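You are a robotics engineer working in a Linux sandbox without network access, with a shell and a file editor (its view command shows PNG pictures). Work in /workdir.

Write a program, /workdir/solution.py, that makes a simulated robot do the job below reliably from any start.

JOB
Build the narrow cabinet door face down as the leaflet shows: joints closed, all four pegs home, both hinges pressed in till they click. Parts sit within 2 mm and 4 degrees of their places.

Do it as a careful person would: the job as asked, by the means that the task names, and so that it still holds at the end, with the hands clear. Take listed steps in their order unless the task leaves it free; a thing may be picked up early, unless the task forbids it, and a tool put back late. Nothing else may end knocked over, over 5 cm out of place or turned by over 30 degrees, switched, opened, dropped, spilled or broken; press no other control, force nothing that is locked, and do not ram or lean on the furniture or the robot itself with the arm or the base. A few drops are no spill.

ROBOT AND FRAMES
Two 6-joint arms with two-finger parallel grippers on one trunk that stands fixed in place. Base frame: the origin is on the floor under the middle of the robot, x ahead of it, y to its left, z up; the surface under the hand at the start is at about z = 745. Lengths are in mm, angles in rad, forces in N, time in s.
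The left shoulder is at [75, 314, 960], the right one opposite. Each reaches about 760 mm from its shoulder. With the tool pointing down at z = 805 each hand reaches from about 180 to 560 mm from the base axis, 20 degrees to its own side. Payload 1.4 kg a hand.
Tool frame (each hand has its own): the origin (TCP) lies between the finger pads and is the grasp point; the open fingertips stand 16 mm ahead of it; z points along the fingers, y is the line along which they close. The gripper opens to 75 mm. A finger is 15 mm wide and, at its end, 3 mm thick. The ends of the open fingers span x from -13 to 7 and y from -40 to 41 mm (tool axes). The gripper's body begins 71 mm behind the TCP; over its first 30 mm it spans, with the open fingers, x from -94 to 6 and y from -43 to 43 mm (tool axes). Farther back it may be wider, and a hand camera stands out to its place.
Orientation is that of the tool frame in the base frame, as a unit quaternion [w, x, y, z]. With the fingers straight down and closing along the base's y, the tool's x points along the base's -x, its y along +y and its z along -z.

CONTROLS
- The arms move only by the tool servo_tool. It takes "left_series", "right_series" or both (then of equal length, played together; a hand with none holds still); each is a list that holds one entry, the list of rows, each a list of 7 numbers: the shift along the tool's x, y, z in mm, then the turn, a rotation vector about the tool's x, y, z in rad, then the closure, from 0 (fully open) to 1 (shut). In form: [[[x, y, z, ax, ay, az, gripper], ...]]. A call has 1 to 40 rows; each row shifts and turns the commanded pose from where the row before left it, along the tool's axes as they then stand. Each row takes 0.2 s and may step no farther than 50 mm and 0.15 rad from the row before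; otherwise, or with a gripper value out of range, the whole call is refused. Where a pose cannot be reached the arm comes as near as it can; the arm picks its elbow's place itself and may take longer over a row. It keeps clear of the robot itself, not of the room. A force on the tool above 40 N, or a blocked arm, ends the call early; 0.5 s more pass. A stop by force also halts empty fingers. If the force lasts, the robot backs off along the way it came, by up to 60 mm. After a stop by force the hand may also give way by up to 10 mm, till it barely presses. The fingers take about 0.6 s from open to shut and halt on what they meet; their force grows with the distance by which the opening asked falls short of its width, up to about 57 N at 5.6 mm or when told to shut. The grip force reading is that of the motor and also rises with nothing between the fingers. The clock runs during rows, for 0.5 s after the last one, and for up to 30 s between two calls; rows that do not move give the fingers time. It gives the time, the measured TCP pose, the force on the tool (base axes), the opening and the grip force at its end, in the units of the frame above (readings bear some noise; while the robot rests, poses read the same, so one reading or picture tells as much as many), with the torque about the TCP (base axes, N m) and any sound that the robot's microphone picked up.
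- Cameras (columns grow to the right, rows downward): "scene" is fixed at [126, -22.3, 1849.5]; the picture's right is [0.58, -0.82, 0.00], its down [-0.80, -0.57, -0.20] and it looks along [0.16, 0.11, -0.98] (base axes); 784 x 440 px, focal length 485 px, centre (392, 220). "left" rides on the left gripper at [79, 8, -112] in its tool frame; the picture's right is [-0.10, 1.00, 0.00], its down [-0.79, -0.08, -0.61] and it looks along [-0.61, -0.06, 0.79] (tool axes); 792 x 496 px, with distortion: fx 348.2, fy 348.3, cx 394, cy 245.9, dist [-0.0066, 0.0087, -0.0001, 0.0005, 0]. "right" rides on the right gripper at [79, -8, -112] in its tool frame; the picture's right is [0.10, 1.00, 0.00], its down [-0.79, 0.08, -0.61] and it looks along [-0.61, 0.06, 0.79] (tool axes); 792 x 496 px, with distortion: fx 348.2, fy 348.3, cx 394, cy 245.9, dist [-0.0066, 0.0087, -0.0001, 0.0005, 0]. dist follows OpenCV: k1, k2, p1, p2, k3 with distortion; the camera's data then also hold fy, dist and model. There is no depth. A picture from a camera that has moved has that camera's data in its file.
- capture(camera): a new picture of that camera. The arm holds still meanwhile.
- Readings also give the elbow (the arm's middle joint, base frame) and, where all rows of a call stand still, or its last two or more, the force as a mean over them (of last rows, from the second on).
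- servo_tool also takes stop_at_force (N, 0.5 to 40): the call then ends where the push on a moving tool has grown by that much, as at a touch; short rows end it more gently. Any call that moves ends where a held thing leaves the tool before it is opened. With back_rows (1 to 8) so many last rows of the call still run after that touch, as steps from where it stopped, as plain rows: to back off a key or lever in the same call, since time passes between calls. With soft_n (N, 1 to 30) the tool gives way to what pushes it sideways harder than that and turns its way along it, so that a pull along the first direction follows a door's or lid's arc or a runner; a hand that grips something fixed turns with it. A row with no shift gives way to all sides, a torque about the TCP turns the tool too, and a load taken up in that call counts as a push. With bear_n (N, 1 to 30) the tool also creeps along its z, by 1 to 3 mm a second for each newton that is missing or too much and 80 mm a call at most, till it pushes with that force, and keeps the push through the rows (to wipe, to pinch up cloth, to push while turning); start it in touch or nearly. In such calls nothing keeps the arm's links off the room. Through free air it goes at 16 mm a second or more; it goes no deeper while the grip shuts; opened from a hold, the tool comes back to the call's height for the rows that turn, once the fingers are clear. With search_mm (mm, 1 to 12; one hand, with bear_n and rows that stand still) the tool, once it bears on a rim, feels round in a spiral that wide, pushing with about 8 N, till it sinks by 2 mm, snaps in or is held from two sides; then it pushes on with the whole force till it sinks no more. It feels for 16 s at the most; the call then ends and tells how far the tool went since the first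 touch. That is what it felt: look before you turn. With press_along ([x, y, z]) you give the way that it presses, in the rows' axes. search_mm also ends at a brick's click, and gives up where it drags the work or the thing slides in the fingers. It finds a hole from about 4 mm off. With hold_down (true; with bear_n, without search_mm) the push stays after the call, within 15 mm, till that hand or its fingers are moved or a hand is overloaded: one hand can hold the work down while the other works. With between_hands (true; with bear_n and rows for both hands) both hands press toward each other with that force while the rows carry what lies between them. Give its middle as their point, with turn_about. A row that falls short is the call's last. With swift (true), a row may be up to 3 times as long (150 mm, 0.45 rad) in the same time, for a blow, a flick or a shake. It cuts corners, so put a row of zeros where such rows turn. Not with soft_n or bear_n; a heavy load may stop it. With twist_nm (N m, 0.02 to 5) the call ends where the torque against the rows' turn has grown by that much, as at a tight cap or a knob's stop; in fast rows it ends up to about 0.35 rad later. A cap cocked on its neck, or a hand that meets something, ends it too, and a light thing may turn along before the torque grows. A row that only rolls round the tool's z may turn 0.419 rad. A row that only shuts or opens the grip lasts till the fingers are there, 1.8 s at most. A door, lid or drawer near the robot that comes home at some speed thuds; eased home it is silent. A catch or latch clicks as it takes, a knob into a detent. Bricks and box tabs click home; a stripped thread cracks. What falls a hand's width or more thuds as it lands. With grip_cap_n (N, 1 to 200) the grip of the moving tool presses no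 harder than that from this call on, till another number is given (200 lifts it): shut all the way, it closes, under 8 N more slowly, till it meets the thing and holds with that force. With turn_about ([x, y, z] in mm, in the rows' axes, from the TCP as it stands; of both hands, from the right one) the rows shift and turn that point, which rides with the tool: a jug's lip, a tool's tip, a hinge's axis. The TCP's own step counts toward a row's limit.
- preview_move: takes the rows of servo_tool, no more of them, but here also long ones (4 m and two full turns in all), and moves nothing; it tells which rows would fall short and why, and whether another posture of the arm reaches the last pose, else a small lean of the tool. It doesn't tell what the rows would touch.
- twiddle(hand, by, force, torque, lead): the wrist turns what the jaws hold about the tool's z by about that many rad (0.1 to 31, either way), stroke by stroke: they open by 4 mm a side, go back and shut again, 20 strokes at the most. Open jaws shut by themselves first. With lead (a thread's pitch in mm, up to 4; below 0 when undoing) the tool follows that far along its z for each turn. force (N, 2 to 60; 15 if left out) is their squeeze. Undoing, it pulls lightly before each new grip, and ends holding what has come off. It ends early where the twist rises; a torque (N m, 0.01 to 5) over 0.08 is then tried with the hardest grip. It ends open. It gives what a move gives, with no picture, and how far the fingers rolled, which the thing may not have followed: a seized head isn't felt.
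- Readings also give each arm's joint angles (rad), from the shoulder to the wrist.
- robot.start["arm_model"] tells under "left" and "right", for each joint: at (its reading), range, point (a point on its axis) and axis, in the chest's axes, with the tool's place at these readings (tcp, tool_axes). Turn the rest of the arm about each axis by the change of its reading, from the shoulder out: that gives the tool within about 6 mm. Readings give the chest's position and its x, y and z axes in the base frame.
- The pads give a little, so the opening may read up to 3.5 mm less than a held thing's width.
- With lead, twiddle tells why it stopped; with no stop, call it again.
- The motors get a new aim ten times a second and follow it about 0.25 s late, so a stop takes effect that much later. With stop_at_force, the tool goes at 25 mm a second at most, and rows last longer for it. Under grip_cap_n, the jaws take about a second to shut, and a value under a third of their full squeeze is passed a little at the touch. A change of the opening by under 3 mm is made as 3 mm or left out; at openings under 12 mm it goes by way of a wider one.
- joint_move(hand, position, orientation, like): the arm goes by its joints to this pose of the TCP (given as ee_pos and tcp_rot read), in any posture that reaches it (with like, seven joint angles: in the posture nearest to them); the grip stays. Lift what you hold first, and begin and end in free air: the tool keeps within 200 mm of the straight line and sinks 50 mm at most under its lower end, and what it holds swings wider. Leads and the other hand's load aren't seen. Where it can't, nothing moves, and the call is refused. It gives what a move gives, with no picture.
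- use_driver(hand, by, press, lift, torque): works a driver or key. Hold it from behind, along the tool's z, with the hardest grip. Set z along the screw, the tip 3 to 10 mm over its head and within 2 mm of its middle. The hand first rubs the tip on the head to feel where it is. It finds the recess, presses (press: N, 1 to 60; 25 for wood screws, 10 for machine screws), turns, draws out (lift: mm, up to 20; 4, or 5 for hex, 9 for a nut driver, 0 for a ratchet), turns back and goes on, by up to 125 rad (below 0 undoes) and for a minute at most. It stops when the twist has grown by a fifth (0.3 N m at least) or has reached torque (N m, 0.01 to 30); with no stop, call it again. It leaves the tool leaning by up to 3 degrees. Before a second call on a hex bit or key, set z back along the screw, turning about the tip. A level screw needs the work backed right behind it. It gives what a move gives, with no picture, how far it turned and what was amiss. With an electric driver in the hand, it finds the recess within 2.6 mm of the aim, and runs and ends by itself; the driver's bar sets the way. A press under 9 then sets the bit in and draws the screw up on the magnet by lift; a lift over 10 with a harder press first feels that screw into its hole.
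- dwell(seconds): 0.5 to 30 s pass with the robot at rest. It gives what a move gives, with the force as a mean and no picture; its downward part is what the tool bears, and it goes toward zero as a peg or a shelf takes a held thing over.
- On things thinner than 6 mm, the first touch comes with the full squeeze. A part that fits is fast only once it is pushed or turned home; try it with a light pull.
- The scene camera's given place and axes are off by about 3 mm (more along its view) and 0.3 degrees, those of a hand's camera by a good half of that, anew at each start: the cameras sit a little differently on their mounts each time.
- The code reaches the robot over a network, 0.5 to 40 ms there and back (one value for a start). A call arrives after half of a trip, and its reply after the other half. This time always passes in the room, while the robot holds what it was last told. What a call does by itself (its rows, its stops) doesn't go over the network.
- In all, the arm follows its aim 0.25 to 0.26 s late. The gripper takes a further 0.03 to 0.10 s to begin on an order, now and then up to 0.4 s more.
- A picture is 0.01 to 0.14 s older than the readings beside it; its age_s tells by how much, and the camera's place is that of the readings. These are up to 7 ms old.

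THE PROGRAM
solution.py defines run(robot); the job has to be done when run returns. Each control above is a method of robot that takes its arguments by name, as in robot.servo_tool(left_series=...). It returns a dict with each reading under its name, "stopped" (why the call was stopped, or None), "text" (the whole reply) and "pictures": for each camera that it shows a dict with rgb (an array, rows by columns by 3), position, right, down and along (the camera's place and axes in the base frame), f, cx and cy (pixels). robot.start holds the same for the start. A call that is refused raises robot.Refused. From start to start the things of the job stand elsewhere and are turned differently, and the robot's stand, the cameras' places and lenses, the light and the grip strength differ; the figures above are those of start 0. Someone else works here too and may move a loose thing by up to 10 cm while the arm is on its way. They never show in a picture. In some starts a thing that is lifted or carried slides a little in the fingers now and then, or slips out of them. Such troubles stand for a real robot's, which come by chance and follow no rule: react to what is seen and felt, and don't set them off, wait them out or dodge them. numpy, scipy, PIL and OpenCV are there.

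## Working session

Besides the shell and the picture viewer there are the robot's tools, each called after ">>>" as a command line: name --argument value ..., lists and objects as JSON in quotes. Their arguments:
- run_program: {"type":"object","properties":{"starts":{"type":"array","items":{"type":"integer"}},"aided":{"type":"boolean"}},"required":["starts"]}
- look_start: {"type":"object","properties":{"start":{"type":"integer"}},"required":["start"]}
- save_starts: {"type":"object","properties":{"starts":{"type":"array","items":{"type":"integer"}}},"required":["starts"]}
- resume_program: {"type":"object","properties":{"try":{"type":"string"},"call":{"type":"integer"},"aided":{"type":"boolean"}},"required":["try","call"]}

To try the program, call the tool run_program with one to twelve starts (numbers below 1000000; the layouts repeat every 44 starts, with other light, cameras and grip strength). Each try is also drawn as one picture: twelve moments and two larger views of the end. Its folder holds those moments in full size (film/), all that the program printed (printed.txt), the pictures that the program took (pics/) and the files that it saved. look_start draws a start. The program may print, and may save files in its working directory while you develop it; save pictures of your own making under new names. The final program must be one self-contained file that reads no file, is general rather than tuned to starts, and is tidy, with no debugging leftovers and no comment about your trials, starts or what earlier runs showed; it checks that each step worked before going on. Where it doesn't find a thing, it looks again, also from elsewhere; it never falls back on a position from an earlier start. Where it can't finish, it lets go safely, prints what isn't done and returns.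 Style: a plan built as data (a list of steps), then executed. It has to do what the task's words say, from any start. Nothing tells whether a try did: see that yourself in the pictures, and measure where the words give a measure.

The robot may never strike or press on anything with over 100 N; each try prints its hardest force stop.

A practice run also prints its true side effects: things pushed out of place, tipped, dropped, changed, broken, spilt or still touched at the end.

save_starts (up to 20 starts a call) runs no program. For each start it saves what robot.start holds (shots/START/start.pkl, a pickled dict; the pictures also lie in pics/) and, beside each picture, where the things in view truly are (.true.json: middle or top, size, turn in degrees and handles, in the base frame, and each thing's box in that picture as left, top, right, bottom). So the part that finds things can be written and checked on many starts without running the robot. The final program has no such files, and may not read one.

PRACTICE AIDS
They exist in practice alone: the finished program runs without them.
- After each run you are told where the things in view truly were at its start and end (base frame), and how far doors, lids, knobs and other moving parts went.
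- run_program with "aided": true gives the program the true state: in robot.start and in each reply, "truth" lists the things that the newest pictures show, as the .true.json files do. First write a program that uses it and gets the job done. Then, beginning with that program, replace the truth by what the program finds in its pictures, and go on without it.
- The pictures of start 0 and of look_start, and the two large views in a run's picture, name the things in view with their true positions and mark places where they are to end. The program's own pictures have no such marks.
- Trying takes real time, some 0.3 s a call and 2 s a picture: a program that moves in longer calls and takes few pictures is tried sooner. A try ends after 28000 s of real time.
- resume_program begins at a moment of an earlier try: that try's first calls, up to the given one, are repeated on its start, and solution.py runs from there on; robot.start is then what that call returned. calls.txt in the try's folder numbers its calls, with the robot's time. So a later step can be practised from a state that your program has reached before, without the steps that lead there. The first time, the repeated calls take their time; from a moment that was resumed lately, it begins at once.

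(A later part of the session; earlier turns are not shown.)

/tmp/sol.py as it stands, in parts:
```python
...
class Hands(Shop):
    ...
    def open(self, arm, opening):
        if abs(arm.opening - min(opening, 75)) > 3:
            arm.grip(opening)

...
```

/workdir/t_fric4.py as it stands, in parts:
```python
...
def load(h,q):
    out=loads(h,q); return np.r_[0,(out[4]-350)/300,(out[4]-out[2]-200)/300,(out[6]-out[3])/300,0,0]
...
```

```bash
cd /workdir; cat src/p6_shop.py
```

```text
from p5_arm import *
# ---------------------------------------------------------------- the things on the bench, and looking at them

FLAT = variances(15, 15, 0.1, 0.001, 0.001, 0.15)
LOOSE = variances(15, 15, 4, 0.08, 0.08, 0.15)
STIRRED = variances(2, 2, 0, 0, 0, 0.015)
NUDGED = variances(5, 5, 0, 0, 0, 0.04)
ROCKED = variances(0, 0, 0.7, 0.015, 0.015, 0.02)
CREEP = variances(0.1, 0.05, 0.1, 0.001, 0.003, 0.001)
SLIP = variances(4, 0.3, 4, 0.01, 0.15, 0.01)
OVER_THE_SHOULDER = np.array([-0.45, 0.0, 1.0])
SEARCH = [(x, y, (-0.3, 0.4 * lean, 1)) for lean in (0, 1, -1) for x, y in
          ((-200, 300), (-40, 350), (90, 330), (-200, 100), (-60, 150), (-200, -100), (-60, -120), (-200, -300), (-50, -300))]
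AROUND = [OVER_THE_SHOULDER, (-0.3, 0.5, 1), (-0.3, -0.5, 1), (0.1, 0, 1), (-0.8, 0, 1)]
SIGHT_LINE = unit(np.array([-0.36, 0.0, 0.93]))


class Thing:
    """A part: its shape, the ways it can rest, the ways it can be gripped, and what is known of it.

    It is joined once it has entered its joint, and has a seat, which it follows from then on, once it is fast there.
    """

    def __init__(self, name, shape, least, weight=0.0, rests=(), turns=1, grips=()):
        self.name, self.shape, self.least, self.weight = name, shape, least, weight
        self.rests, self.turns, self.grips = rests, turns, grips
        self.place, self.seat, self.known, self.missed, self.joined = np.eye(4), None, False, True, False
        self.groove, self.slack, self.snags = 0.0, None, []

    @property
    def T(self):
        return self.seat.T if self.seat else self.place

    @T.setter
    def T(self, T):
        self.place = T

    def rest_like(self, T):
        return min((rest for rest, _ in self.rests), key=lambda rest: abs(rest[2, 2] - T[2, 2]))

    def surplus(self, fit):
        """By how much a fit is better than it has to be; of a long thing, a part is enough."""
        return max(fit.trust - self.least, (fit.score - 0.45) * (self.shape.radius > 90))

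    def apart(self, A, B):
        """The farthest that a corner moves from the place A to the place B, unless the thing looks the same after it."""
        corners = self.shape.corners * ((0, 0, 1) if self.shape is PEG else 1)
        twins = [B, B @ at(yaw=np.pi)] if self.shape in (RAIL, PANEL) else [B]
        return min(np.linalg.norm(apply(A, corners) - apply(T, corners), axis=1).max() for T in twins)


class Place:
    """A pose in a thing's frame, which follows whatever is learnt of that thing."""

    def __init__(self, base, offset):
        self.base, self.offset = base, offset

    @property
    def T(self):
        return self.base.T @ self.offset

    def moved(self, x=0.0, y=0.0, z=0.0):
        return Place(self.base, at(x, y, z) @ self.offset)


class Shop:
    """Both arms and all things: finds the things and moves the arms between them."""

    def __init__(self, robot, things):
        self.robot, self.things = robot, things
        self.chart = Chart(robot.start)
        self.arms = [Arm(robot, hand, self.chart) for hand in ('right', 'left')]
        self.bench = Thing('bench', BENCH, 0.3)
        self.bench.T = at(440, 50, BOARD_Z)
        self.parked = set()

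    # ---- room to move

    def resting(self, *but):
        held = [arm.load for arm in self.arms]
        return [thing for thing in self.things if thing.known and thing not in held and thing not in but]

    def obstacles(self, *but):
        fixed = [(self.bench.T, body) for body in (BENCH, LEAFLET, TABLE, BESIDE_BOARD)] + [(np.eye(4), SHELF)]
        return fixed + [(thing.T, thing.shape) for thing in self.resting(*but)]

    def clutter(self, *but):
        """The obstacles that stand up from the board and the table."""
        return [(T, FITTINGS if body is BENCH else body) for T, body in self.obstacles(*but) if body is not TABLE]

    @staticmethod
    def room(body, T, obstacles, enough=30.0):
        for place, other in obstacles:
            enough = clearance(body, T, other, place, enough) if enough > 0 else enough
        return enough

    def headroom(self, arm, q, obstacles, enough):
        tool = self.chart.tool(arm.hand, q)
        room = self.room(hand_body(arm.opening), tool, obstacles, enough)
        return self.room(arm.load.shape, tool @ arm.hold, obstacles, room) if arm.load else room

    def sweep(self, arm, start, end):
        """Joint positions from start to end, with the tool's height changing evenly."""
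        A, B = self.chart.tool(arm.hand, start), self.chart.tool(arm.hand, end)
        count = int(max(np.linalg.norm(B[:3, 3] - A[:3, 3]) / 22, abs(end - start).max() / 0.08)) + 1
        path = []
        for t in np.arange(1, count + 1) / count:
            q = start + (end - start) * t
            T = self.chart.tool(arm.hand, q)
            level = arm.joints(raised(T, A[2, 3] + t * (B[2, 3] - A[2, 3]) - T[2, 3]), 0.01)
            path.append(q if level is None or abs(level - q).max() > 0.5 else level)
        return path

    def waypoints(self, arm, goal):
        """Joint positions over and behind both ends of a move and in between, with the ends first."""
        A, B = arm.tool, self.chart.tool(arm.hand, goal)
        middle = self.chart.tool(arm.hand, (arm.q + goal) / 2)
        tools = [at(x=-back, z=up) @ T for T in (A, B) for back in (0, 50, 110, -50) for up in (0, 25, 60, 110, 170) if back or up]
        tools += [raised(T, max(A[2, 3], B[2, 3]) - T[2, 3]) for T in (A, B)]
        tools += [pose(middle[:3, :3], (x, middle[1, 3], BOARD_Z + z)) for x in (290, 350, 420) for z in (50, 80, 130, 200)]
        return [arm.q, goal] + [q for q in (arm.joints(T, 0.03) for T in tools) if q is not None]

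    def route_costs(self, arm, nodes):
        """Short ways are cheap; an empty hand keeps high over whatever may have been moved, a full one keeps low."""
        tips = np.array([apply(self.chart.tool(arm.hand, q), FINGERTIP) for q in nodes])
        across = np.linalg.norm(tips[:, None, :2] - tips[:, :2], axis=2) + 60 * abs(np.array(nodes)[:, None] - nodes).max(2)
        height = tips[:, 2] - BOARD_Z
        dislike = np.maximum(height - 60, 0) / 40 if arm.load else np.maximum(95 - height, 0) / 12
        return 25 + abs(height[:, None] - height) + across * (1 + np.maximum(dislike[:, None], dislike))

    def travel(self, arm, goal):
        for other in self.arms:
            if other is not arm:
                self.park(other)
        self.parked.discard(arm.hand)
        self.cross(arm, goal)

    def cross(self, arm, goal, margin=14.0):
        """Moves the arm to the joints goal by the lowest way that keeps clear of everything."""
        obstacles = self.obstacles() + [(other.tool, hand_body(75)) for other in self.arms if other is not arm]
        ends = [(forward(arm.hand, q)[:3, 3], self.headroom(arm, q, obstacles, margin)) for q in (arm.q, goal)]

        def clear(q):
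            here = forward(arm.hand, q)[:3, 3]
            needed = min([margin] + [room - 1.5 + 0.2 * np.linalg.norm(here - end) for end, room in ends])
            return self.headroom(arm, q, obstacles, margin) >= needed - 1e-6

        nodes = self.waypoints(arm, goal)
        costs, legs = self.route_costs(arm, nodes), {}
        for k in range(2, len(nodes)):
            if not clear(nodes[k]):
                costs[k] = costs[:, k] = np.inf
        while True:
            length, before = dijkstra(costs, indices=0, return_predecessors=True)
            if np.isinf(length[1]):
                raise OutOfReach('no clear way for the %s arm' % arm.hand)
            way = [1]
            while way[0]:
                way.insert(0, before[way[0]])
            for a, b in zip(way, way[1:]):
                if (a, b) not in legs:
                    legs[a, b] = self.sweep(arm, nodes[a], nodes[b])
                    if not all(clear(q) for q in legs[a, b]):
                        costs[a, b] = np.inf
                        break
            else:
                return arm.follow([q for a, b in zip(way, way[1:]) for q in legs[a, b] + [nodes[b]]])

    def park(self, arm):
        if arm.hand not in self.parked:
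            self.cross(arm, inverse(arm.hand, pose(DOWN, (255, 335 * SIDE[arm.hand], 1000))))
            arm.resync()
            self.parked.add(arm.hand)

    # ---- looking

    def picture(self, arm):
        view = View(self.robot.capture(camera=arm.hand)['pictures'][arm.hand], arm.opening)
        view.arm, view.q, view.effort, view.seen = arm.hand, arm.q, arm.effort, {}
        view.load = [(arm.load, arm.hold)] if arm.load else []
        self.chart.aim(view)
        return view

    def screens(self, view, thing):
        """What may hide the thing in this view."""
        screens = [(other.T, other.shape.solids) for other in self.resting(thing) if self.in_the_way(view, other, thing)]
        screens += [(view.tool @ T, load.shape.solids) for load, T in view.load if load is not thing]
        screens += [(np.eye(4), SHELF.solids)]
        fixed = LEAFLET.solids + FITTINGS.solids * (thing is not self.bench)
        return screens + [(self.bench.T, fixed)] * self.bench.known

    @staticmethod
    def in_the_way(view, other, thing):
        if not thing.known:
            return True
        (a, ra), (b, rb) = [(apply(t.T, t.shape.middle) - view.eye, t.shape.radius) for t in (other, thing)]
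        return np.linalg.norm(unit(a) - unit(b)) < 1.5 * (ra / np.linalg.norm(a) + rb / np.linalg.norm(b)) + 0.05

    @staticmethod
    def match(view, thing, spread, screens, distance):
        """The thing's best fit within the spread around where it is expected."""
        blur = 350 * np.sqrt(np.trace(spread[:3, :3])) / distance
        if blur < 2.5 or thing.shape is BENCH:
            return refine(view, thing.shape, thing.T, thing.T, spread, screens)
        turn = 1.5 * np.sqrt(spread[5, 5])
        guesses = [nudge(thing.T, np.r_[np.zeros(5), a]) for a in ((0, -turn, turn) if turn * thing.shape.radius > 3 else (0,))]
        fit = locate(view, thing.shape, guesses, spread, int(min(3 * blur + 4, 100)), screens, 3)
        return refine(view, thing.shape, fit.T, thing.T, spread, screens, (3, 2))

    def measure(self, view, thing, wanted=True):
        """Fits a thing near where it is expected and, if it is there, learns from it."""
        spread = self.chart.spread(view, thing)
        screens = self.screens(view, thing)
        index, _, _, _, shown = contour(view, thing.shape, thing.T, screens)
        if len(index) < 25 or not wanted and len(index) < 60 and shown < 0.5:
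            return False
        distance = np.linalg.norm(apply(thing.T, thing.shape.edge[index]) - view.eye, axis=1).mean()
        fit = self.match(view, thing, spread, screens, distance)
        if fit.score < thing.least + 0.1 and thing is not self.bench and (wanted or shown > 0.4):
            moved = NUDGED + 6 * ROCKED * (thing.shape is HINGE)
            wider = self.match(view, thing, spread + moved, screens, distance)
            if wider.score > max(thing.least + 0.1, fit.score + 0.15):
                fit = wider
                self.chart.loosen(thing, moved)
        if fit.score >= thing.least + 0.1 and self.chart.surprise(view, thing, fit) > 5:
            self.chart.doubt(view.arm)
            self.chart.loosen(thing, STIRRED * (thing is not self.bench))
        if fit.score < thing.least or fit.count < 25 or self.chart.surprise(view, thing, fit) > 7:
            thing.missed |= shown > 0.4 and distance < 400
            return False
        self.chart.update(view, thing, fit)
        view.seen[thing], thing.missed = fit, False
        if thing.shape is RAIL and not thing.joined:
            self.read_groove(view, thing, screens)
        return True

    @staticmethod
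    def read_groove(view, rail, screens):
        """A rail's grooved edge has a dark band; turns the rail about if the band is on the other side."""
        side = np.sign(apply(inv(rail.T), view.eye)[1])
        points = apply(rail.T, [[(x, 26 * side, z) for x in range(-20, 21, 2)] for z in (16, 9.5, 3)])
        shown, pixels = view.shows(points.reshape(-1, 3), screens, 3).reshape(3, -1).all(0), view.project(points)
        height = np.linalg.norm(pixels[0, 10] - pixels[2, 10])
        if shown.sum() >= 8 and height >= 9 and side * unit(view.eye - points[1, 10]) @ rail.T[:3, 1] > 0.2:
            upper, middle, lower = np.log(np.median(view.sample(pixels)[:, shown], 1) + 1)
            rail.groove += side * min(height, 18) / 12 * np.clip((middle - (upper + lower) / 2 + 0.1) / 0.1, -1, 1)
            if rail.groove < 0:
                rail.T, rail.groove = rail.T @ at(yaw=np.pi), -rail.groove

    def measure_load(self, view, arm):
        """Fits the load in the hand, where it was or where it has slid to."""
        load, T = arm.load, view.tool @ arm.hold
        turn, screens = np.kron(np.eye(2), view.tool[:3, :3]), self.screens(view, load)
        shape = HELD_PEG if load.shape is PEG else load.shape
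        if load.shape is PEG:
            screens += [(thing.T, thing.shape.blots) for thing in self.resting() + [self.bench] if thing.shape is not PEG]
        spread = turn @ (load.slack + CREEP) @ turn.T
        fit = refine(view, shape, T, T, spread, screens, (4, 3, 2))
        wide = turn @ (load.slack + SLIP) @ turn.T
        for good, angles in ((0.75, (0, -0.12, 0.12, -0.25, 0.25)), (0.35, (-0.4, 0.4, -0.55, 0.55, -0.7, 0.7))):
            if fit.score < good:
                guesses = [view.tool @ pose(ry(a)) @ arm.hold for a in angles]
                slid = refine(view, shape, locate(view, shape, guesses, wide, 24, screens, 4).T, T, wide, screens, (3, 2))
                if slid.score > max(fit.score + 0.1, 0.57 if load.shape is PEG else 0.45) and slid.count > 0.7 * fit.count:
                    fit, spread = slid, wide
        if fit.score > 0.3:
            arm.hold, load.T, view.seen[load] = inv(view.tool) @ fit.T, fit.T, fit
            load.slack = turn.T @ np.linalg.inv(np.linalg.inv(spread) + 0.3 * fit.info) @ turn
            view.load = [(load, arm.hold)]

    def look(self, arm, *wanted):
        """Takes a picture and measures the wanted things, and the larger things as landmarks."""
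        view = self.picture(arm)
        if arm.load:
            self.measure_load(view, arm)
        marks = [thing for thing in self.resting(*wanted) if thing.shape is not PEG]
        marks.sort(key=lambda thing: -thing.shape.radius)
        for thing in marks[:1] + [self.bench] + marks[1:] + list(wanted):
            if thing.known and not thing.seat:
                self.measure(view, thing, thing in wanted)
        if arm.load:
            arm.load.T = view.tool @ arm.hold
        return view

    def watch(self, arm, thing):
        """Looks at a thing that has just been moved; returns whether it is where it should be."""
        thing.missed = thing not in self.look(arm, thing).seen
        return not thing.missed

    def vantages(self, arms, point, distance, toward=UP, unlike=()):
        """Free tool poses, best first, from which a hand camera sees point from about the direction toward."""
        options = []
        for arm in arms:
            azimuth = np.arctan2(point[1] - 300 * SIDE[arm.hand], point[0] - 60)
            for yaw, pitch, lean in itertools.product(range(-100, 101, 20), range(-45, 46, 15), (-30, -15, 0, 15, 30)):
                R = rz(azimuth + yaw * DEG) @ ry(pitch * DEG) @ rx(lean * DEG) @ DOWN
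                back = -R @ SIGHT_LINE
                cost = np.linalg.norm(back - toward) + abs(yaw) / 500 + abs(lean) / 200 + 0.15 * (arm.hand in self.parked)
                cost += sum(max(0, 0.6 - np.linalg.norm(R - view.tool[:3, :3]) / 2) for view in unlike)
                options.append((cost, arm, pose(R, point + back * distance - R @ self.chart.mount[arm.hand][:3, 3])))
        obstacles = self.obstacles()
        for _, arm, T in sorted(options, key=lambda option: option[0]):
            eye = apply(T, self.chart.mount[arm.hand][:3, 3])
            if T[0, 3] < 200 or SHELF.solids[0].hides(eye, point[None], 5)[0]:
                continue
            q = arm.joints(T)
            if q is not None and q[2] > 0.75 and self.headroom(arm, q, obstacles, 25) >= 25:
                yield arm, q

    def look_at(self, point, distance, *wanted, arms=None, **where):
        for arm, q in itertools.islice(self.vantages(arms or self.arms, point, distance, **where), 6):
            with contextlib.suppress(OutOfReach):
                self.travel(arm, q)
                return self.look(arm, *wanted)
        raise OutOfReach('no place to look from')

    # ---- finding

    def support(self, points):
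        """For each point, the height of the board or of the flat part that lies under it."""
        heights = np.full(len(points), BOARD_Z)
        for part in self.resting():
            xy = apply(inv(part.T), points)[:, :2]
            over = ((xy > part.shape.low[:2]) & (xy < part.shape.high[:2])).all(1) & part.shape.bright
            heights[over] = np.maximum(heights[over], BOARD_Z + part.shape.high[2])
        return heights

    def floor(self, thing, T):
        """What the thing would rest on at T; a small dark one may have fallen on a flat part."""
        return BOARD_Z if thing.shape.bright else self.support(apply(T, [thing.shape.middle]))[0]

    def strange_edges(self, view, thing, grid):
        """Which points of a grid on the bench show edges that no known thing accounts for."""
        pixels, least = view.project(grid), 1.2 * thing.shape.contrast
        busy = view.sample(pixels, np.linalg.norm(view.slopes, axis=2)) > least / (least + 1)
        rim = apply(self.bench.T, BOARD.corners[BOARD.corners[:, 2] == 0])
        known = np.zeros(view.grey.shape, np.uint8)
        for a, b in itertools.combinations(rim, 2):
            if np.linalg.norm(a - b) < 900:
                line = np.linspace(a, b, 60)
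                cv2.polylines(known, [np.int32(view.project(line[(line - view.eye) @ view.camera[:3, 2] > 30]))], False, 1, 13)
        busy &= view.sample(pixels, known) == 0
        busy[busy] = view.shows(grid[busy], self.screens(view, thing), 5.0)
        return busy

    def dark_patches(self, view, grid):
        """Which points of a grid on the bench show something dark on a flat part, where that has no hole."""
        grid = np.dstack([grid[..., :2], self.support(grid.reshape(-1, 3)).reshape(grid.shape[:2])])
        dark, grey = grid[..., 2] > BOARD_Z, view.sample(view.project(grid))
        dark[dark] = view.shows(grid[dark], [(t.T, t.shape.blots if t.shape.bright else t.shape.solids) for t in self.resting()], 2.5)
        if dark.any():
            dark &= grey < 0.7 * np.median(grey[dark])
        return cv2.erode(np.uint8(dark), np.ones((2, 2))) > 0

    def seeds(self, view, thing):
        """Places on and around the board at which the picture shows something that is not known."""
        X, Y = np.meshgrid(np.arange(-335, 190, 2.5), np.arange(-440, 490, 2.5), indexing='ij')
        grid = apply(self.bench.T, np.dstack([X, Y, 0 * X + 10]))
        busy = self.strange_edges(view, thing, grid) | (not thing.shape.bright and self.dark_patches(view, grid))
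        mass = cv2.boxFilter(np.float32(busy & (np.linalg.norm(grid - view.eye, axis=2) < 480)), -1, (13, 13), normalize=False)
        seeds = []
        while mass.max() > 10 and len(seeds) < 40:
            best = np.unravel_index(mass.argmax(), mass.shape)
            seeds.append(grid[best] - 10 * UP)
            mass[np.hypot(X - X[best], Y - Y[best]) < 36] = 0
        return seeds

    def on_board(self, thing, T, margin):
        """Whether the thing, or the middle part of a long one, is over the board."""
        corners = thing.shape.middle + (thing.shape.corners - thing.shape.middle) * (0.6 if thing.shape.radius > 90 else 1)
        xy = apply(inv(self.bench.T) @ T, corners)[:, :2]
        return (xy > BOARD.corners.min(0)[:2] + margin).all() and (xy < BOARD.corners.max(0)[:2] - margin).all()

    def settle_on(self, view, thing, fit, screens):
        """The fit and its spread, taken as resting level wherever the picture allows that."""
        rest, floor = thing.rest_like(fit.T), self.floor(thing, fit.T)
        level = at(*fit.T[:2, 3], floor, yaw_of(fit.T)) @ rest
        spread = FLAT + ROCKED * (tilt_of(rest) > 0)
        if self.on_board(thing, level, 0) and np.linalg.norm(gap(level, fit.T)[3:]) < 0.12:
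            flat = refine(view, thing.shape, level, level, spread + variances(0, 0, 0.6, 0.004, 0.004, 0), screens, (5, 3, 2))
            if flat.score > fit.score - 0.06:
                return at(*flat.T[:2, 3], floor, yaw_of(flat.T)) @ rest, spread
        return fit.T, LOOSE

    def candidates(self, view, thing, seeds):
        """Fits of the thing in this view, turned every way around each seed; a long thing has one end at the seed."""
        screens, shape, matches = self.screens(view, thing), thing.shape, []
        anchor = shape.middle + (0, (shape.high[1] - 12) * (shape.radius > 90), 0)
        for seed in seeds:
            reach = int(30 * 350 / np.linalg.norm(seed - view.eye))
            near = [(T, solids) for T, solids in screens if self.covers(view, T, solids, seed, shape.radius + anchor[1] + 40)]
            found = []
            for rest, yaws in thing.rests:
                for yaw in yaws:
                    T = at(yaw=yaw) @ rest
                    T[:2, 3] += seed[:2] - apply(T, anchor)[:2]
                    found += slide(view, shape, raised(T, self.floor(thing, T)), reach, near, 1, 0.5)
            matches += sorted(found, key=lambda match: -match[0])[:3]
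        fits, solid = [], [(T, body) for T, body in self.obstacles(thing) if body is not BESIDE_BOARD]
        for _, T in sorted(matches, key=lambda match: -match[0])[:14]:
            leans = (0, 0.22, -0.22) if shape is PLAIN_STILE and not self.on_board(thing, T, 5) else (0,)
            for turn, lean in itertools.product(np.arange(thing.turns) * np.pi, leans):
                guess = T @ pose(rz(turn) @ ry(lean))
                prior = raised(guess, thing.rest_like(T)[2, 3] + self.floor(thing, T) - guess[2, 3])
                fit = refine(view, shape, guess, prior, LOOSE, screens, (9, 6, 4, 3, 2, 2))
                if fit.shown > 0.5 and self.room(shape, fit.T, solid, 1) > -5 and (shape is not PEG or self.on_board(thing, fit.T, 8)):
                    fits.append(fit)
        return sorted(fits, key=lambda fit: -fit.trust)

    @staticmethod
    def covers(view, T, solids, point, radius):
        return any(s.hides(apply(inv(T), view.eye), apply(inv(T), [point]), radius)[0] for s in solids)

    def spot(self, views, thing, near=None):
        """Searches the views for a thing whose place is not known, everywhere or only near a point."""
        found, searches = [], []
        thing.known = thing.joined = False
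        for view in views:
            self.chart.aim(view)
            seeds = self.seeds(view, thing)
            searches.append(([s for s in seeds if near is None or np.linalg.norm(s - near) < thing.shape.radius + 130], view))
        for seeds, view in sorted(searches, key=lambda search: -len(search[0])):
            found += [(fit.trust, view, fit) for fit in self.candidates(view, thing, seeds)[:1]]
            if found and found[-1][0] > thing.least + 0.28:
                break
        trust, view, fit = max(found, key=lambda f: f[0], default=(0, None, None))
        if trust >= thing.least + 0.07:
            self.chart.put(thing, *self.settle_on(view, thing, fit, self.screens(view, thing)))
            thing.known, thing.groove = True, 0.0
            thing.known = self.measure(view, thing)
        thing.missed = True
        return thing.known

    def inspect(self, thing, distance=230, toward=OVER_THE_SHOULDER, unlike=()):
        return self.look_at(apply(thing.T, thing.shape.middle), distance + 0.5 * thing.shape.radius, thing, toward=unit(toward), unlike=unlike)

    def confirm(self, thing):
        """Looks closely where the thing is thought to be, until two views agree on its place there or nearby."""
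        views, doubts = [], 0
        for toward in AROUND[:3] * thing.joined:
            self.chart.loosen(thing, STIRRED)
            views.append(self.inspect(thing, 250, np.array(toward), views))
            if thing in views[-1].seen:
                return True
        for toward in AROUND:
            expected, thing.known = thing.T, True
            self.chart.loosen(thing, NUDGED)
            views.append(self.inspect(thing, 250, np.array(toward), views))
            before, now = ([0] + [thing.surplus(view.seen[thing]) if thing in view.seen else 0 for view in views])[-2:]
            note('confirm', thing.name, before, now)
            if now > 0.25 or min(before, now) > 0.1 or self.spot(
                    views[-1:], thing, apply(expected, thing.shape.middle)) and thing.apart(expected, thing.T) < 20:
                thing.missed = False
                return True
            doubts += not thing.known
            note('unconfirmed', thing.name, thing.known, thing.apart(expected, thing.T))
            if doubts > 2:
                break
        thing.known = False
        return False

    def find(self, thing):
        """Looks for a thing where it last was, then all over the bench."""
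        note('find', thing.name, thing.known)
        if thing.known and self.confirm(thing):
            return True
        for x, y, toward in SEARCH:
            with contextlib.suppress(OutOfReach):
                view = self.look_at(apply(self.bench.T, (x, y, 10)), 290, toward=unit(np.array(toward)))
                if self.spot([view], thing) and self.confirm(thing):
                    return True
        thing.missed = False
        return False
```

```bash
cd /workdir; cat src/p7_parts.py; cat src/p3_vision.py; cat ed.py nt.sh
```

```text
from p6_shop import *
# ---------------------------------------------------------------- the parts and how they are gripped

PEG_LYING = pose(ry(np.pi / 2), (0, 0, 3.75))


class Grip:
    """A tool pose in a part's frame, with the part's width between the fingers; slant is how level the camera's sight of it is."""

    def __init__(self, yaw, pitch, centre, depth, width, cost, frame=np.eye(4)):
        R = rz(yaw) @ ry(pitch) @ DOWN
        self.T = frame @ pose(R, np.array(centre) + R @ (depth * FINGER_AXIS - FINGERTIP))
        self.width, self.cost, self.slant = width, cost, np.linalg.norm(unit(apply(self.T, (79, 0, -112)))[:2])


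def flat_grips(yaw, width, height, shifts, most=40, clear=3.0, cost=0.0, frame=np.eye(4)):
    """Grips from above, leaning by most degrees at most, on a part that lies on the board, with the fingertips just clear of that."""
    grips = []
    for flip, pitch, shift in itertools.product((0, np.pi), np.arange(-most, most + 1, 10) * DEG, shifts):
        depth = (height - clear - 6.5 * abs(np.sin(pitch))) / -(ry(pitch) @ DOWN @ FINGER_AXIS)[2]
        grips.append(Grip(yaw + flip, pitch, rz(yaw) @ (shift, 0, height), depth, width, cost + (pitch / 0.6) ** 2 + (shift / 30) ** 2, frame))
    return grips


def hinge_grips():
    """Grips on the hinge's arm, and across its cup for where the arm cannot be got at."""
    holds = ((58, 11), (58, 5), (66, 4), (50, 5), (42, 6.5), (34, 5))
    grips = [Grip(flip, pitch * DEG, (1, 0, height), depth, 16, (11 - depth) / 10)
             for flip in (0, np.pi) for pitch in range(-150, 151, 10) for height, depth in holds]
    grips += [Grip(flip, pitch * DEG, (0, 0, 3), 3, 35, 5) for flip in (0, np.pi) for pitch in range(-130, 131, 10)]
    return [grip for grip in grips if clearance(hand_body(grip.width + 4), grip.T, HINGE, np.eye(4)) > 1.0]


def peg_grips():
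    """Grips on the peg's upper end, some so slanting that they take it lying; and plain ones to lay it elsewhere."""
    holds = [(pitch, 31, 7 - abs(pitch) / 25, (pitch / 35) ** 2) for pitch in range(-50, 51, 10)]
    holds += [(side * pitch, 29, depth, 4) for side in (1, -1) for pitch, depth in ((45, -2.2), (52, -1.2), (60, -0.3))]
    grips = [Grip(yaw * DEG, pitch * DEG, (0, 0, height), depth, 8, cost) for yaw in range(0, 360, 15) for pitch, height, depth, cost in holds]
    middle = inv(PEG_LYING) @ at(x=18)
    return grips + flat_grips(0, 8, 4, (0,), 30, 2.2, 1, middle) + flat_grips(np.pi / 2, 36, 4, (-5, 0, 5), 10, 2.2, 5, middle)


def door_parts():
    def around(span, step):
        return np.arange(0, span, step) * DEG

    level = np.eye(4)
    stile = flat_grips(np.pi / 2, 52, 10, (0, -20, 20, -40, 40))
    rail = flat_grips(0, 52, 10, (0,)) + [Grip(yaw, pitch * DEG, (0, 0, 19), 4.5 - abs(pitch) / 12, 48, 6)
                                          for yaw in (np.pi / 2, -np.pi / 2) for pitch in (-20, 0, 20)]
    hinge, hinge_rests = hinge_grips(), [(level, around(360, 30)), (pose(ry(-105 * DEG), (0, 0, 21)), around(360, 15))]
    peg, peg_rests = peg_grips(), [(level, [0]), (PEG_LYING, around(180, 15) + np.pi / 2)]
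    parts = [Thing('bored stile', BORED_STILE, 0.5, 1.5, [(level, around(360, 4))], 2, stile),
             Thing('plain stile', PLAIN_STILE, 0.4, 1.6, [(level, around(360, 4))], 2, stile),
             Thing('panel', PANEL, 0.5, 0.6, [(level, around(360, 5))], 1, flat_grips(np.pi / 2, 59, 9, (0, -20, 20)))]
    parts += [Thing('rail', RAIL, 0.47, 0.3, [(level, around(180, 12))], 2, rail) for _ in range(2)]
    parts += [Thing('hinge', HINGE, 0.3, 0.6, hinge_rests, 1, hinge) for _ in range(2)]
    return parts + [Thing('peg', PEG, 0.45, 0.0, peg_rests, 1, peg) for _ in range(4)]
from p2_shapes import *
# ---------------------------------------------------------------- pictures


def camera_pose(picture):
    U, _, V = np.linalg.svd(np.c_[picture['right'], picture['down'], picture['along']])
    return pose(U @ V, picture['position'])


class View:
    """A hand camera's picture, with the places of the camera and of the hand that hides a part of it."""

    def __init__(self, picture, opening):
        self.focal = np.array([picture['f'], picture.get('fy', picture['f'])])
        self.centre = np.array([picture['cx'], picture['cy']])
        self.distortion = np.array(picture.get('dist', np.zeros(5)), float)
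        self.colour = cv2.GaussianBlur(picture['rgb'].astype(np.float32), (0, 0), 0.8)
        self.grey = self.colour @ np.float32([0.3, 0.3, 0.4])
        self.tint = self.colour @ np.float32([1, 0, -1]) - self.grey * (self.colour.mean((0, 1)) @ np.float32([0.5, 0, -0.5]) / self.grey.mean())
        self.slopes = slopes(self.grey, 1.5)
        self.hand = hand_body(opening).solids[:3]
        self.camera = self.tool = np.eye(4)

    @property
    def eye(self):
        return self.camera[:3, 3]

    def project(self, points):
        C = apply(inv(self.camera), points)
        x, y = C[..., 0] / np.maximum(C[..., 2], 1), C[..., 1] / np.maximum(C[..., 2], 1)
        k1, k2, p1, p2, k3 = self.distortion
        r = np.minimum(x * x + y * y, 2.5)
        g = 1 + r * (k1 + r * (k2 + r * k3))
        bent = [x * g + 2 * p1 * x * y + p2 * (r + 2 * x * x), y * g + p1 * (r + 2 * y * y) + 2 * p2 * x * y]
        return np.stack(bent, -1) * self.focal + self.centre

    def rays(self, pixels):
        K = np.array([[self.focal[0], 0, self.centre[0]], [0, self.focal[1], self.centre[1]], [0, 0, 1]])
        flat = cv2.undistortPoints(np.array(pixels, float).reshape(-1, 1, 2), K, self.distortion)[:, 0]
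        return unit(np.c_[flat, np.ones(len(flat))] @ self.camera[:3, :3].T)

    def shows(self, points, others=(), grow=1.5):
        """Which points lie in the picture, behind neither the hand nor the other (place, solids)."""
        pixels = self.project(points)
        ok = ((pixels > 4) & (pixels < np.array(self.grey.shape[::-1]) - 5)).all(1)
        ok &= (points - self.eye) @ self.camera[:3, 2] > 15
        for T, solids in [(self.tool, self.hand), *others]:
            local = inv(T)
            for s in solids:
                ok[ok] = ~s.hides(apply(local, self.eye), apply(local, points[ok]), grow - (solids is self.hand))
        return ok

    def sample(self, pixels, image=None):
        pixels = np.float32(pixels)
        return cv2.remap(self.grey if image is None else image, pixels[..., 0], pixels[..., 1], cv2.INTER_LINEAR,
                         borderMode=cv2.BORDER_REPLICATE)


def slopes(grey, blur, soft=3.0):
    """The gradient of a picture, with strong edges cut down to length one."""
    grey = cv2.GaussianBlur(grey, (0, 0), blur)
    G = np.stack([cv2.Sobel(grey, cv2.CV_32F, 1, 0), cv2.Sobel(grey, cv2.CV_32F, 0, 1)], -1) / 8
    return G / (np.linalg.norm(G, axis=2, keepdims=True) + soft)


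def contour(view, shape, T, others=()):
    """The shape's edge points in view: indices, pixels, normals, whether these point to the light, and their share of all."""
    index, light = shape.seen_from(apply(inv(T), view.eye))
    points = apply(T, shape.edge[index])
    ok = view.shows(points, others)
    index, light, points = index[ok], light[ok], points[ok]
    pixels = view.project(points)
    along = view.project(points + 0.2 * shape.tangent[index] @ T[:3, :3].T) - pixels
    normals = unit(along[:, ::-1] * (1, -1))
    side = ((view.project(points + 0.2 * light @ T[:3, :3].T) - pixels) * normals).sum(1)
    signed = (abs(side) > 1e-4) & (shape.bright | (shape.kind[index] == Shape.HOLE))
    return index, pixels, normals * np.where(side < 0, -1, 1)[:, None], signed, ok.sum() / max(1, len(ok))


def nearest_edges(view, pixels, normals, signed, reach):
    """For each point, how far along its normal the picture has an edge, and how strong that is."""
    steps = np.arange(-reach - 1.5, reach + 1.6, 0.5)
    line = pixels[:, None] + steps[None, :, None] * normals[:, None]
    profile, tint = view.sample(line), view.sample(line, view.tint)
    scale = np.sqrt((profile[:, 4:] + profile[:, :-4]) / 200 + 0.15)
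    rise, change = (profile[:, 4:] - profile[:, :-4]) / scale, (tint[:, 4:] - tint[:, :-4]) / scale
    rise, steps = np.where(signed[:, None], np.maximum(rise, -0.25 * rise), np.hypot(rise, change)), steps[2:-2]
    middle = rise[:, 1:-1]
    peaks = (middle >= rise[:, :-2]) & (middle > rise[:, 2:])
    merit = np.where(peaks, middle / (middle + 25) * np.exp(-0.5 * (steps[1:-1] / (0.8 * reach)) ** 2), 0)
    k, rows = merit.argmax(1) + 1, np.arange(len(pixels))
    a, b, c = rise[rows, k - 1], rise[rows, k], rise[rows, k + 1]
    offset = steps[k] + 0.25 * np.clip((a - c) / np.minimum(a - 2 * b + c, -1e-6), -2, 2)
    return offset, np.where(merit.max(1) > 0, b, 0)


def balance(normals):
    """Weights that give each direction of edge about the same say."""
    weights = 1 / (((normals @ normals.T) ** 16).sum(1) + 0.06 * len(normals))
    return weights / weights.sum()


class Fit:
    """A shape's place in a picture; info and pull are the curvature and the slope of the edges' evidence there.

    The score is the share of its edge points that the picture bears out; merit asks for edges of all
    directions, and trust also for most of the shape to be in view.
    """

    def __init__(self, T, score=0.0, merit=0.0, count=0, shown=0.0, info=np.zeros((6, 6)), pull=np.zeros(6)):
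        self.T, self.score, self.count, self.shown, self.info, self.pull = T, score, count, shown, info, pull
        self.merit, self.trust = merit, merit * (0.4 + 0.6 * shown)


def refine(view, shape, T, prior, spread, others=(), reaches=(7, 5, 3, 2, 2)):
    """Draws the shape from T onto the picture's edges, held to prior by the covariance spread."""
    held = np.zeros((7, 7))
    held[:6, :6], held[6, 6] = np.linalg.inv(spread), 16.0
    bloom = 0.0
    for reach in reaches:
        index, pixels, normals, signed, shown = contour(view, shape, T, others)
        if len(index) < 12:
            return Fit(T)
        offset, rise = nearest_edges(view, pixels, normals, signed, reach)
        strength = np.clip((rise / shape.contrast - 4) / 16, 0, 1)
        found = pixels + offset[:, None] * normals
        for _ in range(3):
            points = apply(T, shape.edge[index])
            pixels = view.project(points)
            moves = np.stack([((view.project(points + 0.1 * axis) - pixels) * normals).sum(1) * 10 for axis in np.eye(3)], 1)
            J = np.c_[moves, np.cross(points - T[:3, 3], moves), -1.0 * signed]
            miss = ((found - pixels) * normals).sum(1) + bloom * signed
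            weight = 0.4 * strength / (1 + (miss / (0.22 * reach)) ** 2) ** 2
            H = J.T @ (J * weight[:, None])
            step = np.linalg.solve(H + held, J.T @ (weight * miss) - held @ np.r_[gap(prior, T), bloom])
            T, bloom = nudge(T, step), bloom + step[6]
    agreed = strength * np.exp(-0.5 * (miss - J @ step) ** 2 / (0.65 + 0.1 * (moves ** 2).sum(1)))
    info = H[:6, :6] - np.outer(H[:6, 6], H[6, :6]) / (H[6, 6] + held[6, 6])
    return Fit(T, agreed.mean(), agreed @ balance(normals), len(index), shown, info, held[:6, :6] @ gap(prior, T))


def slide(view, shape, T, reach, others=(), keep=2, share=0.0):
    """The best matches, as (merit, place), of the shape shifted across the picture by up to reach pixels."""
    index, pixels, normals, signed, shown = contour(view, shape, T, others)
    if len(index) < 12 or shown < share:
        return []
    some = np.unique(np.linspace(0, len(index) - 1, 140).astype(int))
    u, v = np.round(pixels[some]).astype(int).T[:, :, None, None]
    shifts = np.arange(-reach, reach + 1, 2)
    height, width = view.grey.shape
    G = view.slopes[np.clip(v + shifts[:, None], 0, height - 1), np.clip(u + shifts, 0, width - 1)]
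    n = np.float32(normals[some])[:, None, None]
    match = G[..., 0] * n[..., 0] + G[..., 1] * n[..., 1]
    merit = np.tensordot(balance(normals[some]), np.where(signed[some, None, None], np.maximum(match, 0), match) ** 2, 1)
    rows, columns = np.nonzero(merit >= cv2.dilate(merit, np.ones((5, 5))))
    middle = apply(T, shape.edge[index].mean(0))
    pixel, matches = view.project(middle), []
    for k in np.argsort(-merit[rows, columns])[:keep]:
        a, b = view.rays([pixel, pixel + (shifts[columns[k]], shifts[rows[k]])])
        matches.append((merit[rows[k], columns[k]], pose(T[:3, :3], T[:3, 3] + (b - a) * np.linalg.norm(middle - view.eye))))
    return matches


def locate(view, shape, guesses, spread, reach, others=(), keep=3):
    """The best fit of the shape near any of the guessed places."""
    matches = [(merit, T, guess) for guess in guesses for merit, T in slide(view, shape, guess, reach, others, min(keep, 3))]
    fits = [refine(view, shape, T, guess, spread, others) for _, T, guess in sorted(matches, key=lambda m: -m[0])[:keep]]
    return max(fits, key=lambda fit: fit.score, default=Fit(guesses[0]))


def sight_mount(start, hand):
    """The camera in the tool frame, corrected by where it sees its own fingers."""
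    opening = start[hand + '_opening']
    view = View(start['pictures'][hand], opening)
    view.camera, view.hand = inv(forward(hand, read_joints(start, hand))) @ camera_pose(start['pictures'][hand]), []
    fingers = Outline([(FINGER_OUTLINE + (0, opening / 2, 0)) * (1, s, 1) for s in (1, -1)])
    spread = variances(2.5, 2.5, 2.5, 0.003, 0.003, 0.003)
    fit = locate(view, fingers, [at(-0.55 * d, 0, 0.83 * d) for d in range(-6, 7, 2)], spread, 16, (), 7)
    fit = refine(view, fingers, fit.T, np.eye(4), spread, (), (3, 2))
    return inv(fit.T) @ view.camera if fit.score > 0.5 else view.camera


def variances(*sigmas):
    return np.diag(np.square(np.array(sigmas, float)))
def sub(f,a,b,n=1):
    f='/workdir/'+f if not f.startswith('/') else f
    s=open(f).read(); assert a in s,(f,a[:60]); open(f,'w').write(s.replace(a,b,n))
def between(f,a,b,new):
    f='/workdir/'+f if not f.startswith('/') else f
    s=open(f).read(); i=s.index(a); j=s.index(b,i+1) if b else len(s); open(f,'w').write(s[:i]+new+s[j:])
#!/bin/bash
# notes without shove lines
for r in "$@"; do echo "== $r"; grep -v -e ' shove ' -e '^ *[~^]' -e 'ckpt' /workdir/runs/$r/notes.txt | grep -v '^  File "solution' | cut -c1-230 | tail -${N:-40}; done
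```

```bash
cd /workdir; grep -n -e PASSED -e SETBACK -e END -e find runs/037_start23/notes.txt | head -40; N=50 ./nt.sh 037_start23 | cut -c1-220 | tail -50; cat off.py
```

```text
1:[34] find plain stile True
3:[36] find panel True
5:[40] find rail True
7:[42] find hinge True
32:[136] SETBACK the hinge is lost
33:[138] find hinge False
46:[216] SETBACK the hinge is lost
47:[218] find hinge False
74:[310] SETBACK the hinge is lost
75:[314] END ['bored stile against the fence', 'left rail', 'right rail', 'panel', 'plain stile', 'far left peg', 'far right peg', 'near right peg', 'near left peg', 'left hinge', 'right hinge', 'panel centred'] time 949.90 cpu 382.30
[130] confirm hinge 0 0
[130] unconfirmed hinge False 0.09
[132] confirm hinge 0 0
[132] unconfirmed hinge False 0.10
[134] confirm hinge 0 0
[134] unconfirmed hinge False 0.01
[136] SETBACK the hinge is lost
[138] find hinge False
[150] confirm hinge 0 0
[150] unconfirmed hinge False 0.00
[152] confirm hinge 0 0
[152] unconfirmed hinge False 0.01
[154] confirm hinge 0 0
[154] unconfirmed hinge False 0.02
[160] confirm hinge 0 0
[160] unconfirmed hinge False 0.02
[162] confirm hinge 0 0
[162] unconfirmed hinge False 0.00
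[166] confirm hinge 0 0
[166] unconfirmed hinge False 0.01
[216] SETBACK the hinge is lost
[218] find hinge False
[230] confirm hinge 0 0.17
[230] unconfirmed hinge False 10.86
[232] confirm hinge 0.17 0
[232] unconfirmed hinge False 0.02
[234] confirm hinge 0 0
[234] unconfirmed hinge False 0.01
[240] confirm hinge 0 0
[240] unconfirmed hinge False 0.02
[242] confirm hinge 0 0
[242] unconfirmed hinge False 0.00
[246] confirm hinge 0 0
[246] unconfirmed hinge False 0.01
[272] confirm hinge 0 0
[272] unconfirmed hinge False 0.09
[274] confirm hinge 0 0
[274] unconfirmed hinge False 0.00
[276] confirm hinge 0 0
[276] unconfirmed hinge True 213.03
[278] confirm hinge 0.05 0.05
[278] unconfirmed hinge False 88.00
[304] confirm hinge 0 0
[304] unconfirmed hinge False 0.04
[306] confirm hinge 0 0
[306] unconfirmed hinge False 0.08
[308] confirm hinge 0 0
[308] unconfirmed hinge False 0.01
[310] SETBACK the hinge is lost
[314] END ['bored stile against the fence', 'left rail', 'right rail', 'panel', 'plain stile', 'far left peg', 'far right peg', 'near right peg', 'near left peg', 'left hinge', 'right hinge', 'panel centred'] time 949.90
from devrun import *
import devrun
class Dummy:
    start={}; Refused=Exception
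def ck(path): return begin(Dummy(),'/workdir/runs/'+path+'.ckpt')[0]
def at_call(run,ck_,n):
    """state of a run at a picture, roughly: chart from the checkpoint, places from the shot"""
    J=ck(run+'/'+ck_); L=pickle.load(open(f'/workdir/runs/{run}/log.pkl','rb'))
    s=max((s for s in L['shots'] if s['n']<=n and s['things']),key=lambda s:s['n']); r=[r for k,_,r in L['log'] if k<=s['n']][-1]
    for a in J.arms: a.reply=r; a.q=read_joints(r,a.hand); a.aim=a.q+a.leads(a.q)[0]; a.load=None
    left=[t for t in J.things+[J.bench] if t.known]
    for name,T,sc,h in s['things']:
        t=next((t for t in left if t.name==name),None)
        if t is None: continue
        left.remove(t); t.T=T
        if h: a=J.arms[s['arm']=='left']; a.load=t; a.hold=inv(s['tool'])@T; a.width=a.opening
    return J,s
```

```bash
cd /workdir; head -32 runs/037_start23/notes.txt | cut -c1-200; cat show.py; python3 - <<'EOF'
from show import shots
import pickle
L=pickle.load(open('runs/037_start23/log.pkl','rb'))
for s in L['shots']:
    if s['n']<64: print(s['n'],s['arm'],[(n,round(sc,2)) for n,T,sc,h in s['things'] if sc and sc>0])
EOF
```

```text
[34] find plain stile True
[36] confirm plain stile 0 0.47
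[36] find panel True
[40] confirm panel 0 0.33
[40] find rail True
[42] confirm rail 0 0.38
[42] find hinge True
[44] confirm hinge 0 0
[44] unconfirmed hinge False 0.06
[48] confirm hinge 0 0
[48] unconfirmed hinge False 0.66
[52] confirm hinge 0 0
[52] unconfirmed hinge False 0.12
[68] confirm hinge 0 0
[68] unconfirmed hinge False 0.01
[70] confirm hinge 0 0
[70] unconfirmed hinge False 0.01
[74] confirm hinge 0 0
[74] unconfirmed hinge False 0.04
[114] confirm hinge 0 0
[114] unconfirmed hinge False 0.01
[116] confirm hinge 0 0
[116] unconfirmed hinge False 0.01
[118] confirm hinge 0 0
[118] unconfirmed hinge False 0.01
[130] confirm hinge 0 0
[130] unconfirmed hinge False 0.09
[132] confirm hinge 0 0
[132] unconfirmed hinge False 0.10
[134] confirm hinge 0 0
[134] unconfirmed hinge False 0.01
[136] SETBACK the hinge is lost
"""show.py run n1 n2 ... [-s scale] [-c cols] [-k crop] [-p plain]: overlays of logged views"""
import sys,pickle,argparse
sys.path.insert(0,'/workdir/src')
from p9_job import *
from dev import draw,mont
SH={'bored stile':BORED_STILE,'plain stile':PLAIN_STILE,'panel':PANEL,'rail':RAIL,'hinge':HINGE,'peg':PEG,'bench':BENCH}
def shots(run): return pickle.load(open(f'/workdir/runs/{run}/log.pkl','rb'))['shots']
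def view_of(s):
    p=dict(s['pic']); p['rgb']=cv2.imdecode(p['rgb'],1) if p['rgb'].ndim<3 else p['rgb']
    v=View(p,s['opening']); v.camera,v.tool,v.arm,v.q,v.effort=s['camera'],s['tool'],s['arm'],s['q'],s.get('effort'); v.seen={}; v.load=[]; return v
if __name__=='__main__':
    a=argparse.ArgumentParser();a.add_argument('run');a.add_argument('n',nargs='*',type=int);a.add_argument('-c',type=int,default=2);a.add_argument('-s',type=float,default=1);a.add_argument('-k');a.add_argument('-p',action='store_true');a.add_argument('-l',nargs=2,type=int)
    a=a.parse_args(); S=shots(a.run)
    if not a.n:
        for s in S:
            if not a.l or a.l[0]<=s['n']<=a.l[1]: print(s['n'],s['arm'][0],' '.join('%s%s:%s'%('*'*h,n[:3],'%.2f'%sc if sc else '-') for n,T,sc,h in s['things'] if sc or h))
    else:
        ims=[]
        for n in a.n:
            s=min(S,key=lambda s:abs(s['n']-n)); v=view_of(s)
            im=draw(v,[] if a.p else [(SH[nm],T,(255,200,0) if h else (0,255,0) if sc else (0,0,255)) for nm,T,sc,h in s['things'] if nm!='bench' or sc],a.s,[int(x) for x in a.k.split(',')] if a.k else None)
            cv2.putText(im,str(s['n']),(3,16),0,0.6,(0,255,255),2); ims.append(im)
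        mont(ims,'/workdir/v/a.png',min(a.c,len(ims)))
4 right []
6 right []
8 right [('bored stile', np.float64(0.93)), ('bench', np.float64(0.98))]
10 right [('bored stile', np.float64(0.9)), ('bench', np.float64(0.79))]
12 right [('bored stile', np.float64(0.93)), ('bench', np.float64(0.86))]
14 right [('bored stile', np.float64(0.91)), ('bench', np.float64(0.81))]
16 right [('bored stile', np.float64(0.81)), ('bench', np.float64(0.74))]
18 right [('bored stile', np.float64(0.78)), ('bench', np.float64(0.81))]
22 left []
24 left [('bored stile', np.float64(0.96)), ('bench', np.float64(0.74))]
26 left [('bored stile', np.float64(0.88)), ('bench', np.float64(0.79))]
28 left [('bored stile', np.float64(0.96))]
30 left [('bored stile', np.float64(0.94)), ('bench', np.float64(0.67))]
32 left [('bored stile', np.float64(0.93)), ('bench', np.float64(0.64))]
34 left [('bored stile', np.float64(0.91)), ('bench', np.float64(0.78))]
36 left [('bored stile', np.float64(0.8)), ('plain stile', np.float64(0.92)), ('hinge', np.float64(0.63)), ('bench', np.float64(0.89))]
40 right [('bored stile', np.float64(0.86)), ('panel', np.float64(0.75)), ('bench', np.float64(0.82))]
42 right [('bored stile', np.float64(0.91)), ('plain stile', np.float64(0.6)), ('panel', np.float64(0.98)), ('rail', np.float64(0.84)), ('rail', np.float64(0.78)), ('hinge', np.float64(0.37)), ('bench', np.float64(0.93))]
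44 right [('bored stile', np.float64(0.93)), ('panel', np.float64(0.72)), ('bench', np.float64(0.94))]
48 left [('bored stile', np.float64(0.9)), ('panel', np.float64(0.79)), ('rail', np.float64(0.77)), ('rail', np.float64(0.78)), ('bench', np.float64(0.83))]
52 right [('bored stile', np.float64(0.94)), ('plain stile', np.float64(0.59)), ('rail', np.float64(0.7)), ('hinge', np.float64(0.53)), ('bench', np.float64(0.85))]
56 left [('bored stile', np.float64(0.96)), ('plain stile', np.float64(0.83)), ('hinge', np.float64(0.59)), ('bench', np.float64(0.9))]
58 left [('bored stile', np.float64(0.86)), ('plain stile', np.float64(0.92)), ('hinge', np.float64(0.68)), ('bench', np.float64(0.85))]
60 left [('plain stile', np.float64(0.84)), ('hinge', np.float64(0.49)), ('bench', np.float64(0.89))]
62 left [('bored stile', np.float64(0.93)), ('plain stile', np.float64(0.74)), ('panel', np.float64(0.92)), ('rail', np.float64(0.89)), ('rail', np.float64(0.79)), ('hinge', np.float64(0.52)), ('bench', np.float64(0.96))]
```

```bash
cd /workdir; python3 show.py 037_start23 34 44 48 68 114 230 -c 2; ls runs/037_start23; grep -i hinge runs/037_start23/printed.txt | head -5
```

```text
calls.txt
film
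film.png
log.pkl
notes.txt
pics
printed.txt
solution.py
Setback: the hinge is lost
Setback: the hinge is lost
Setback: the hinge is lost
```

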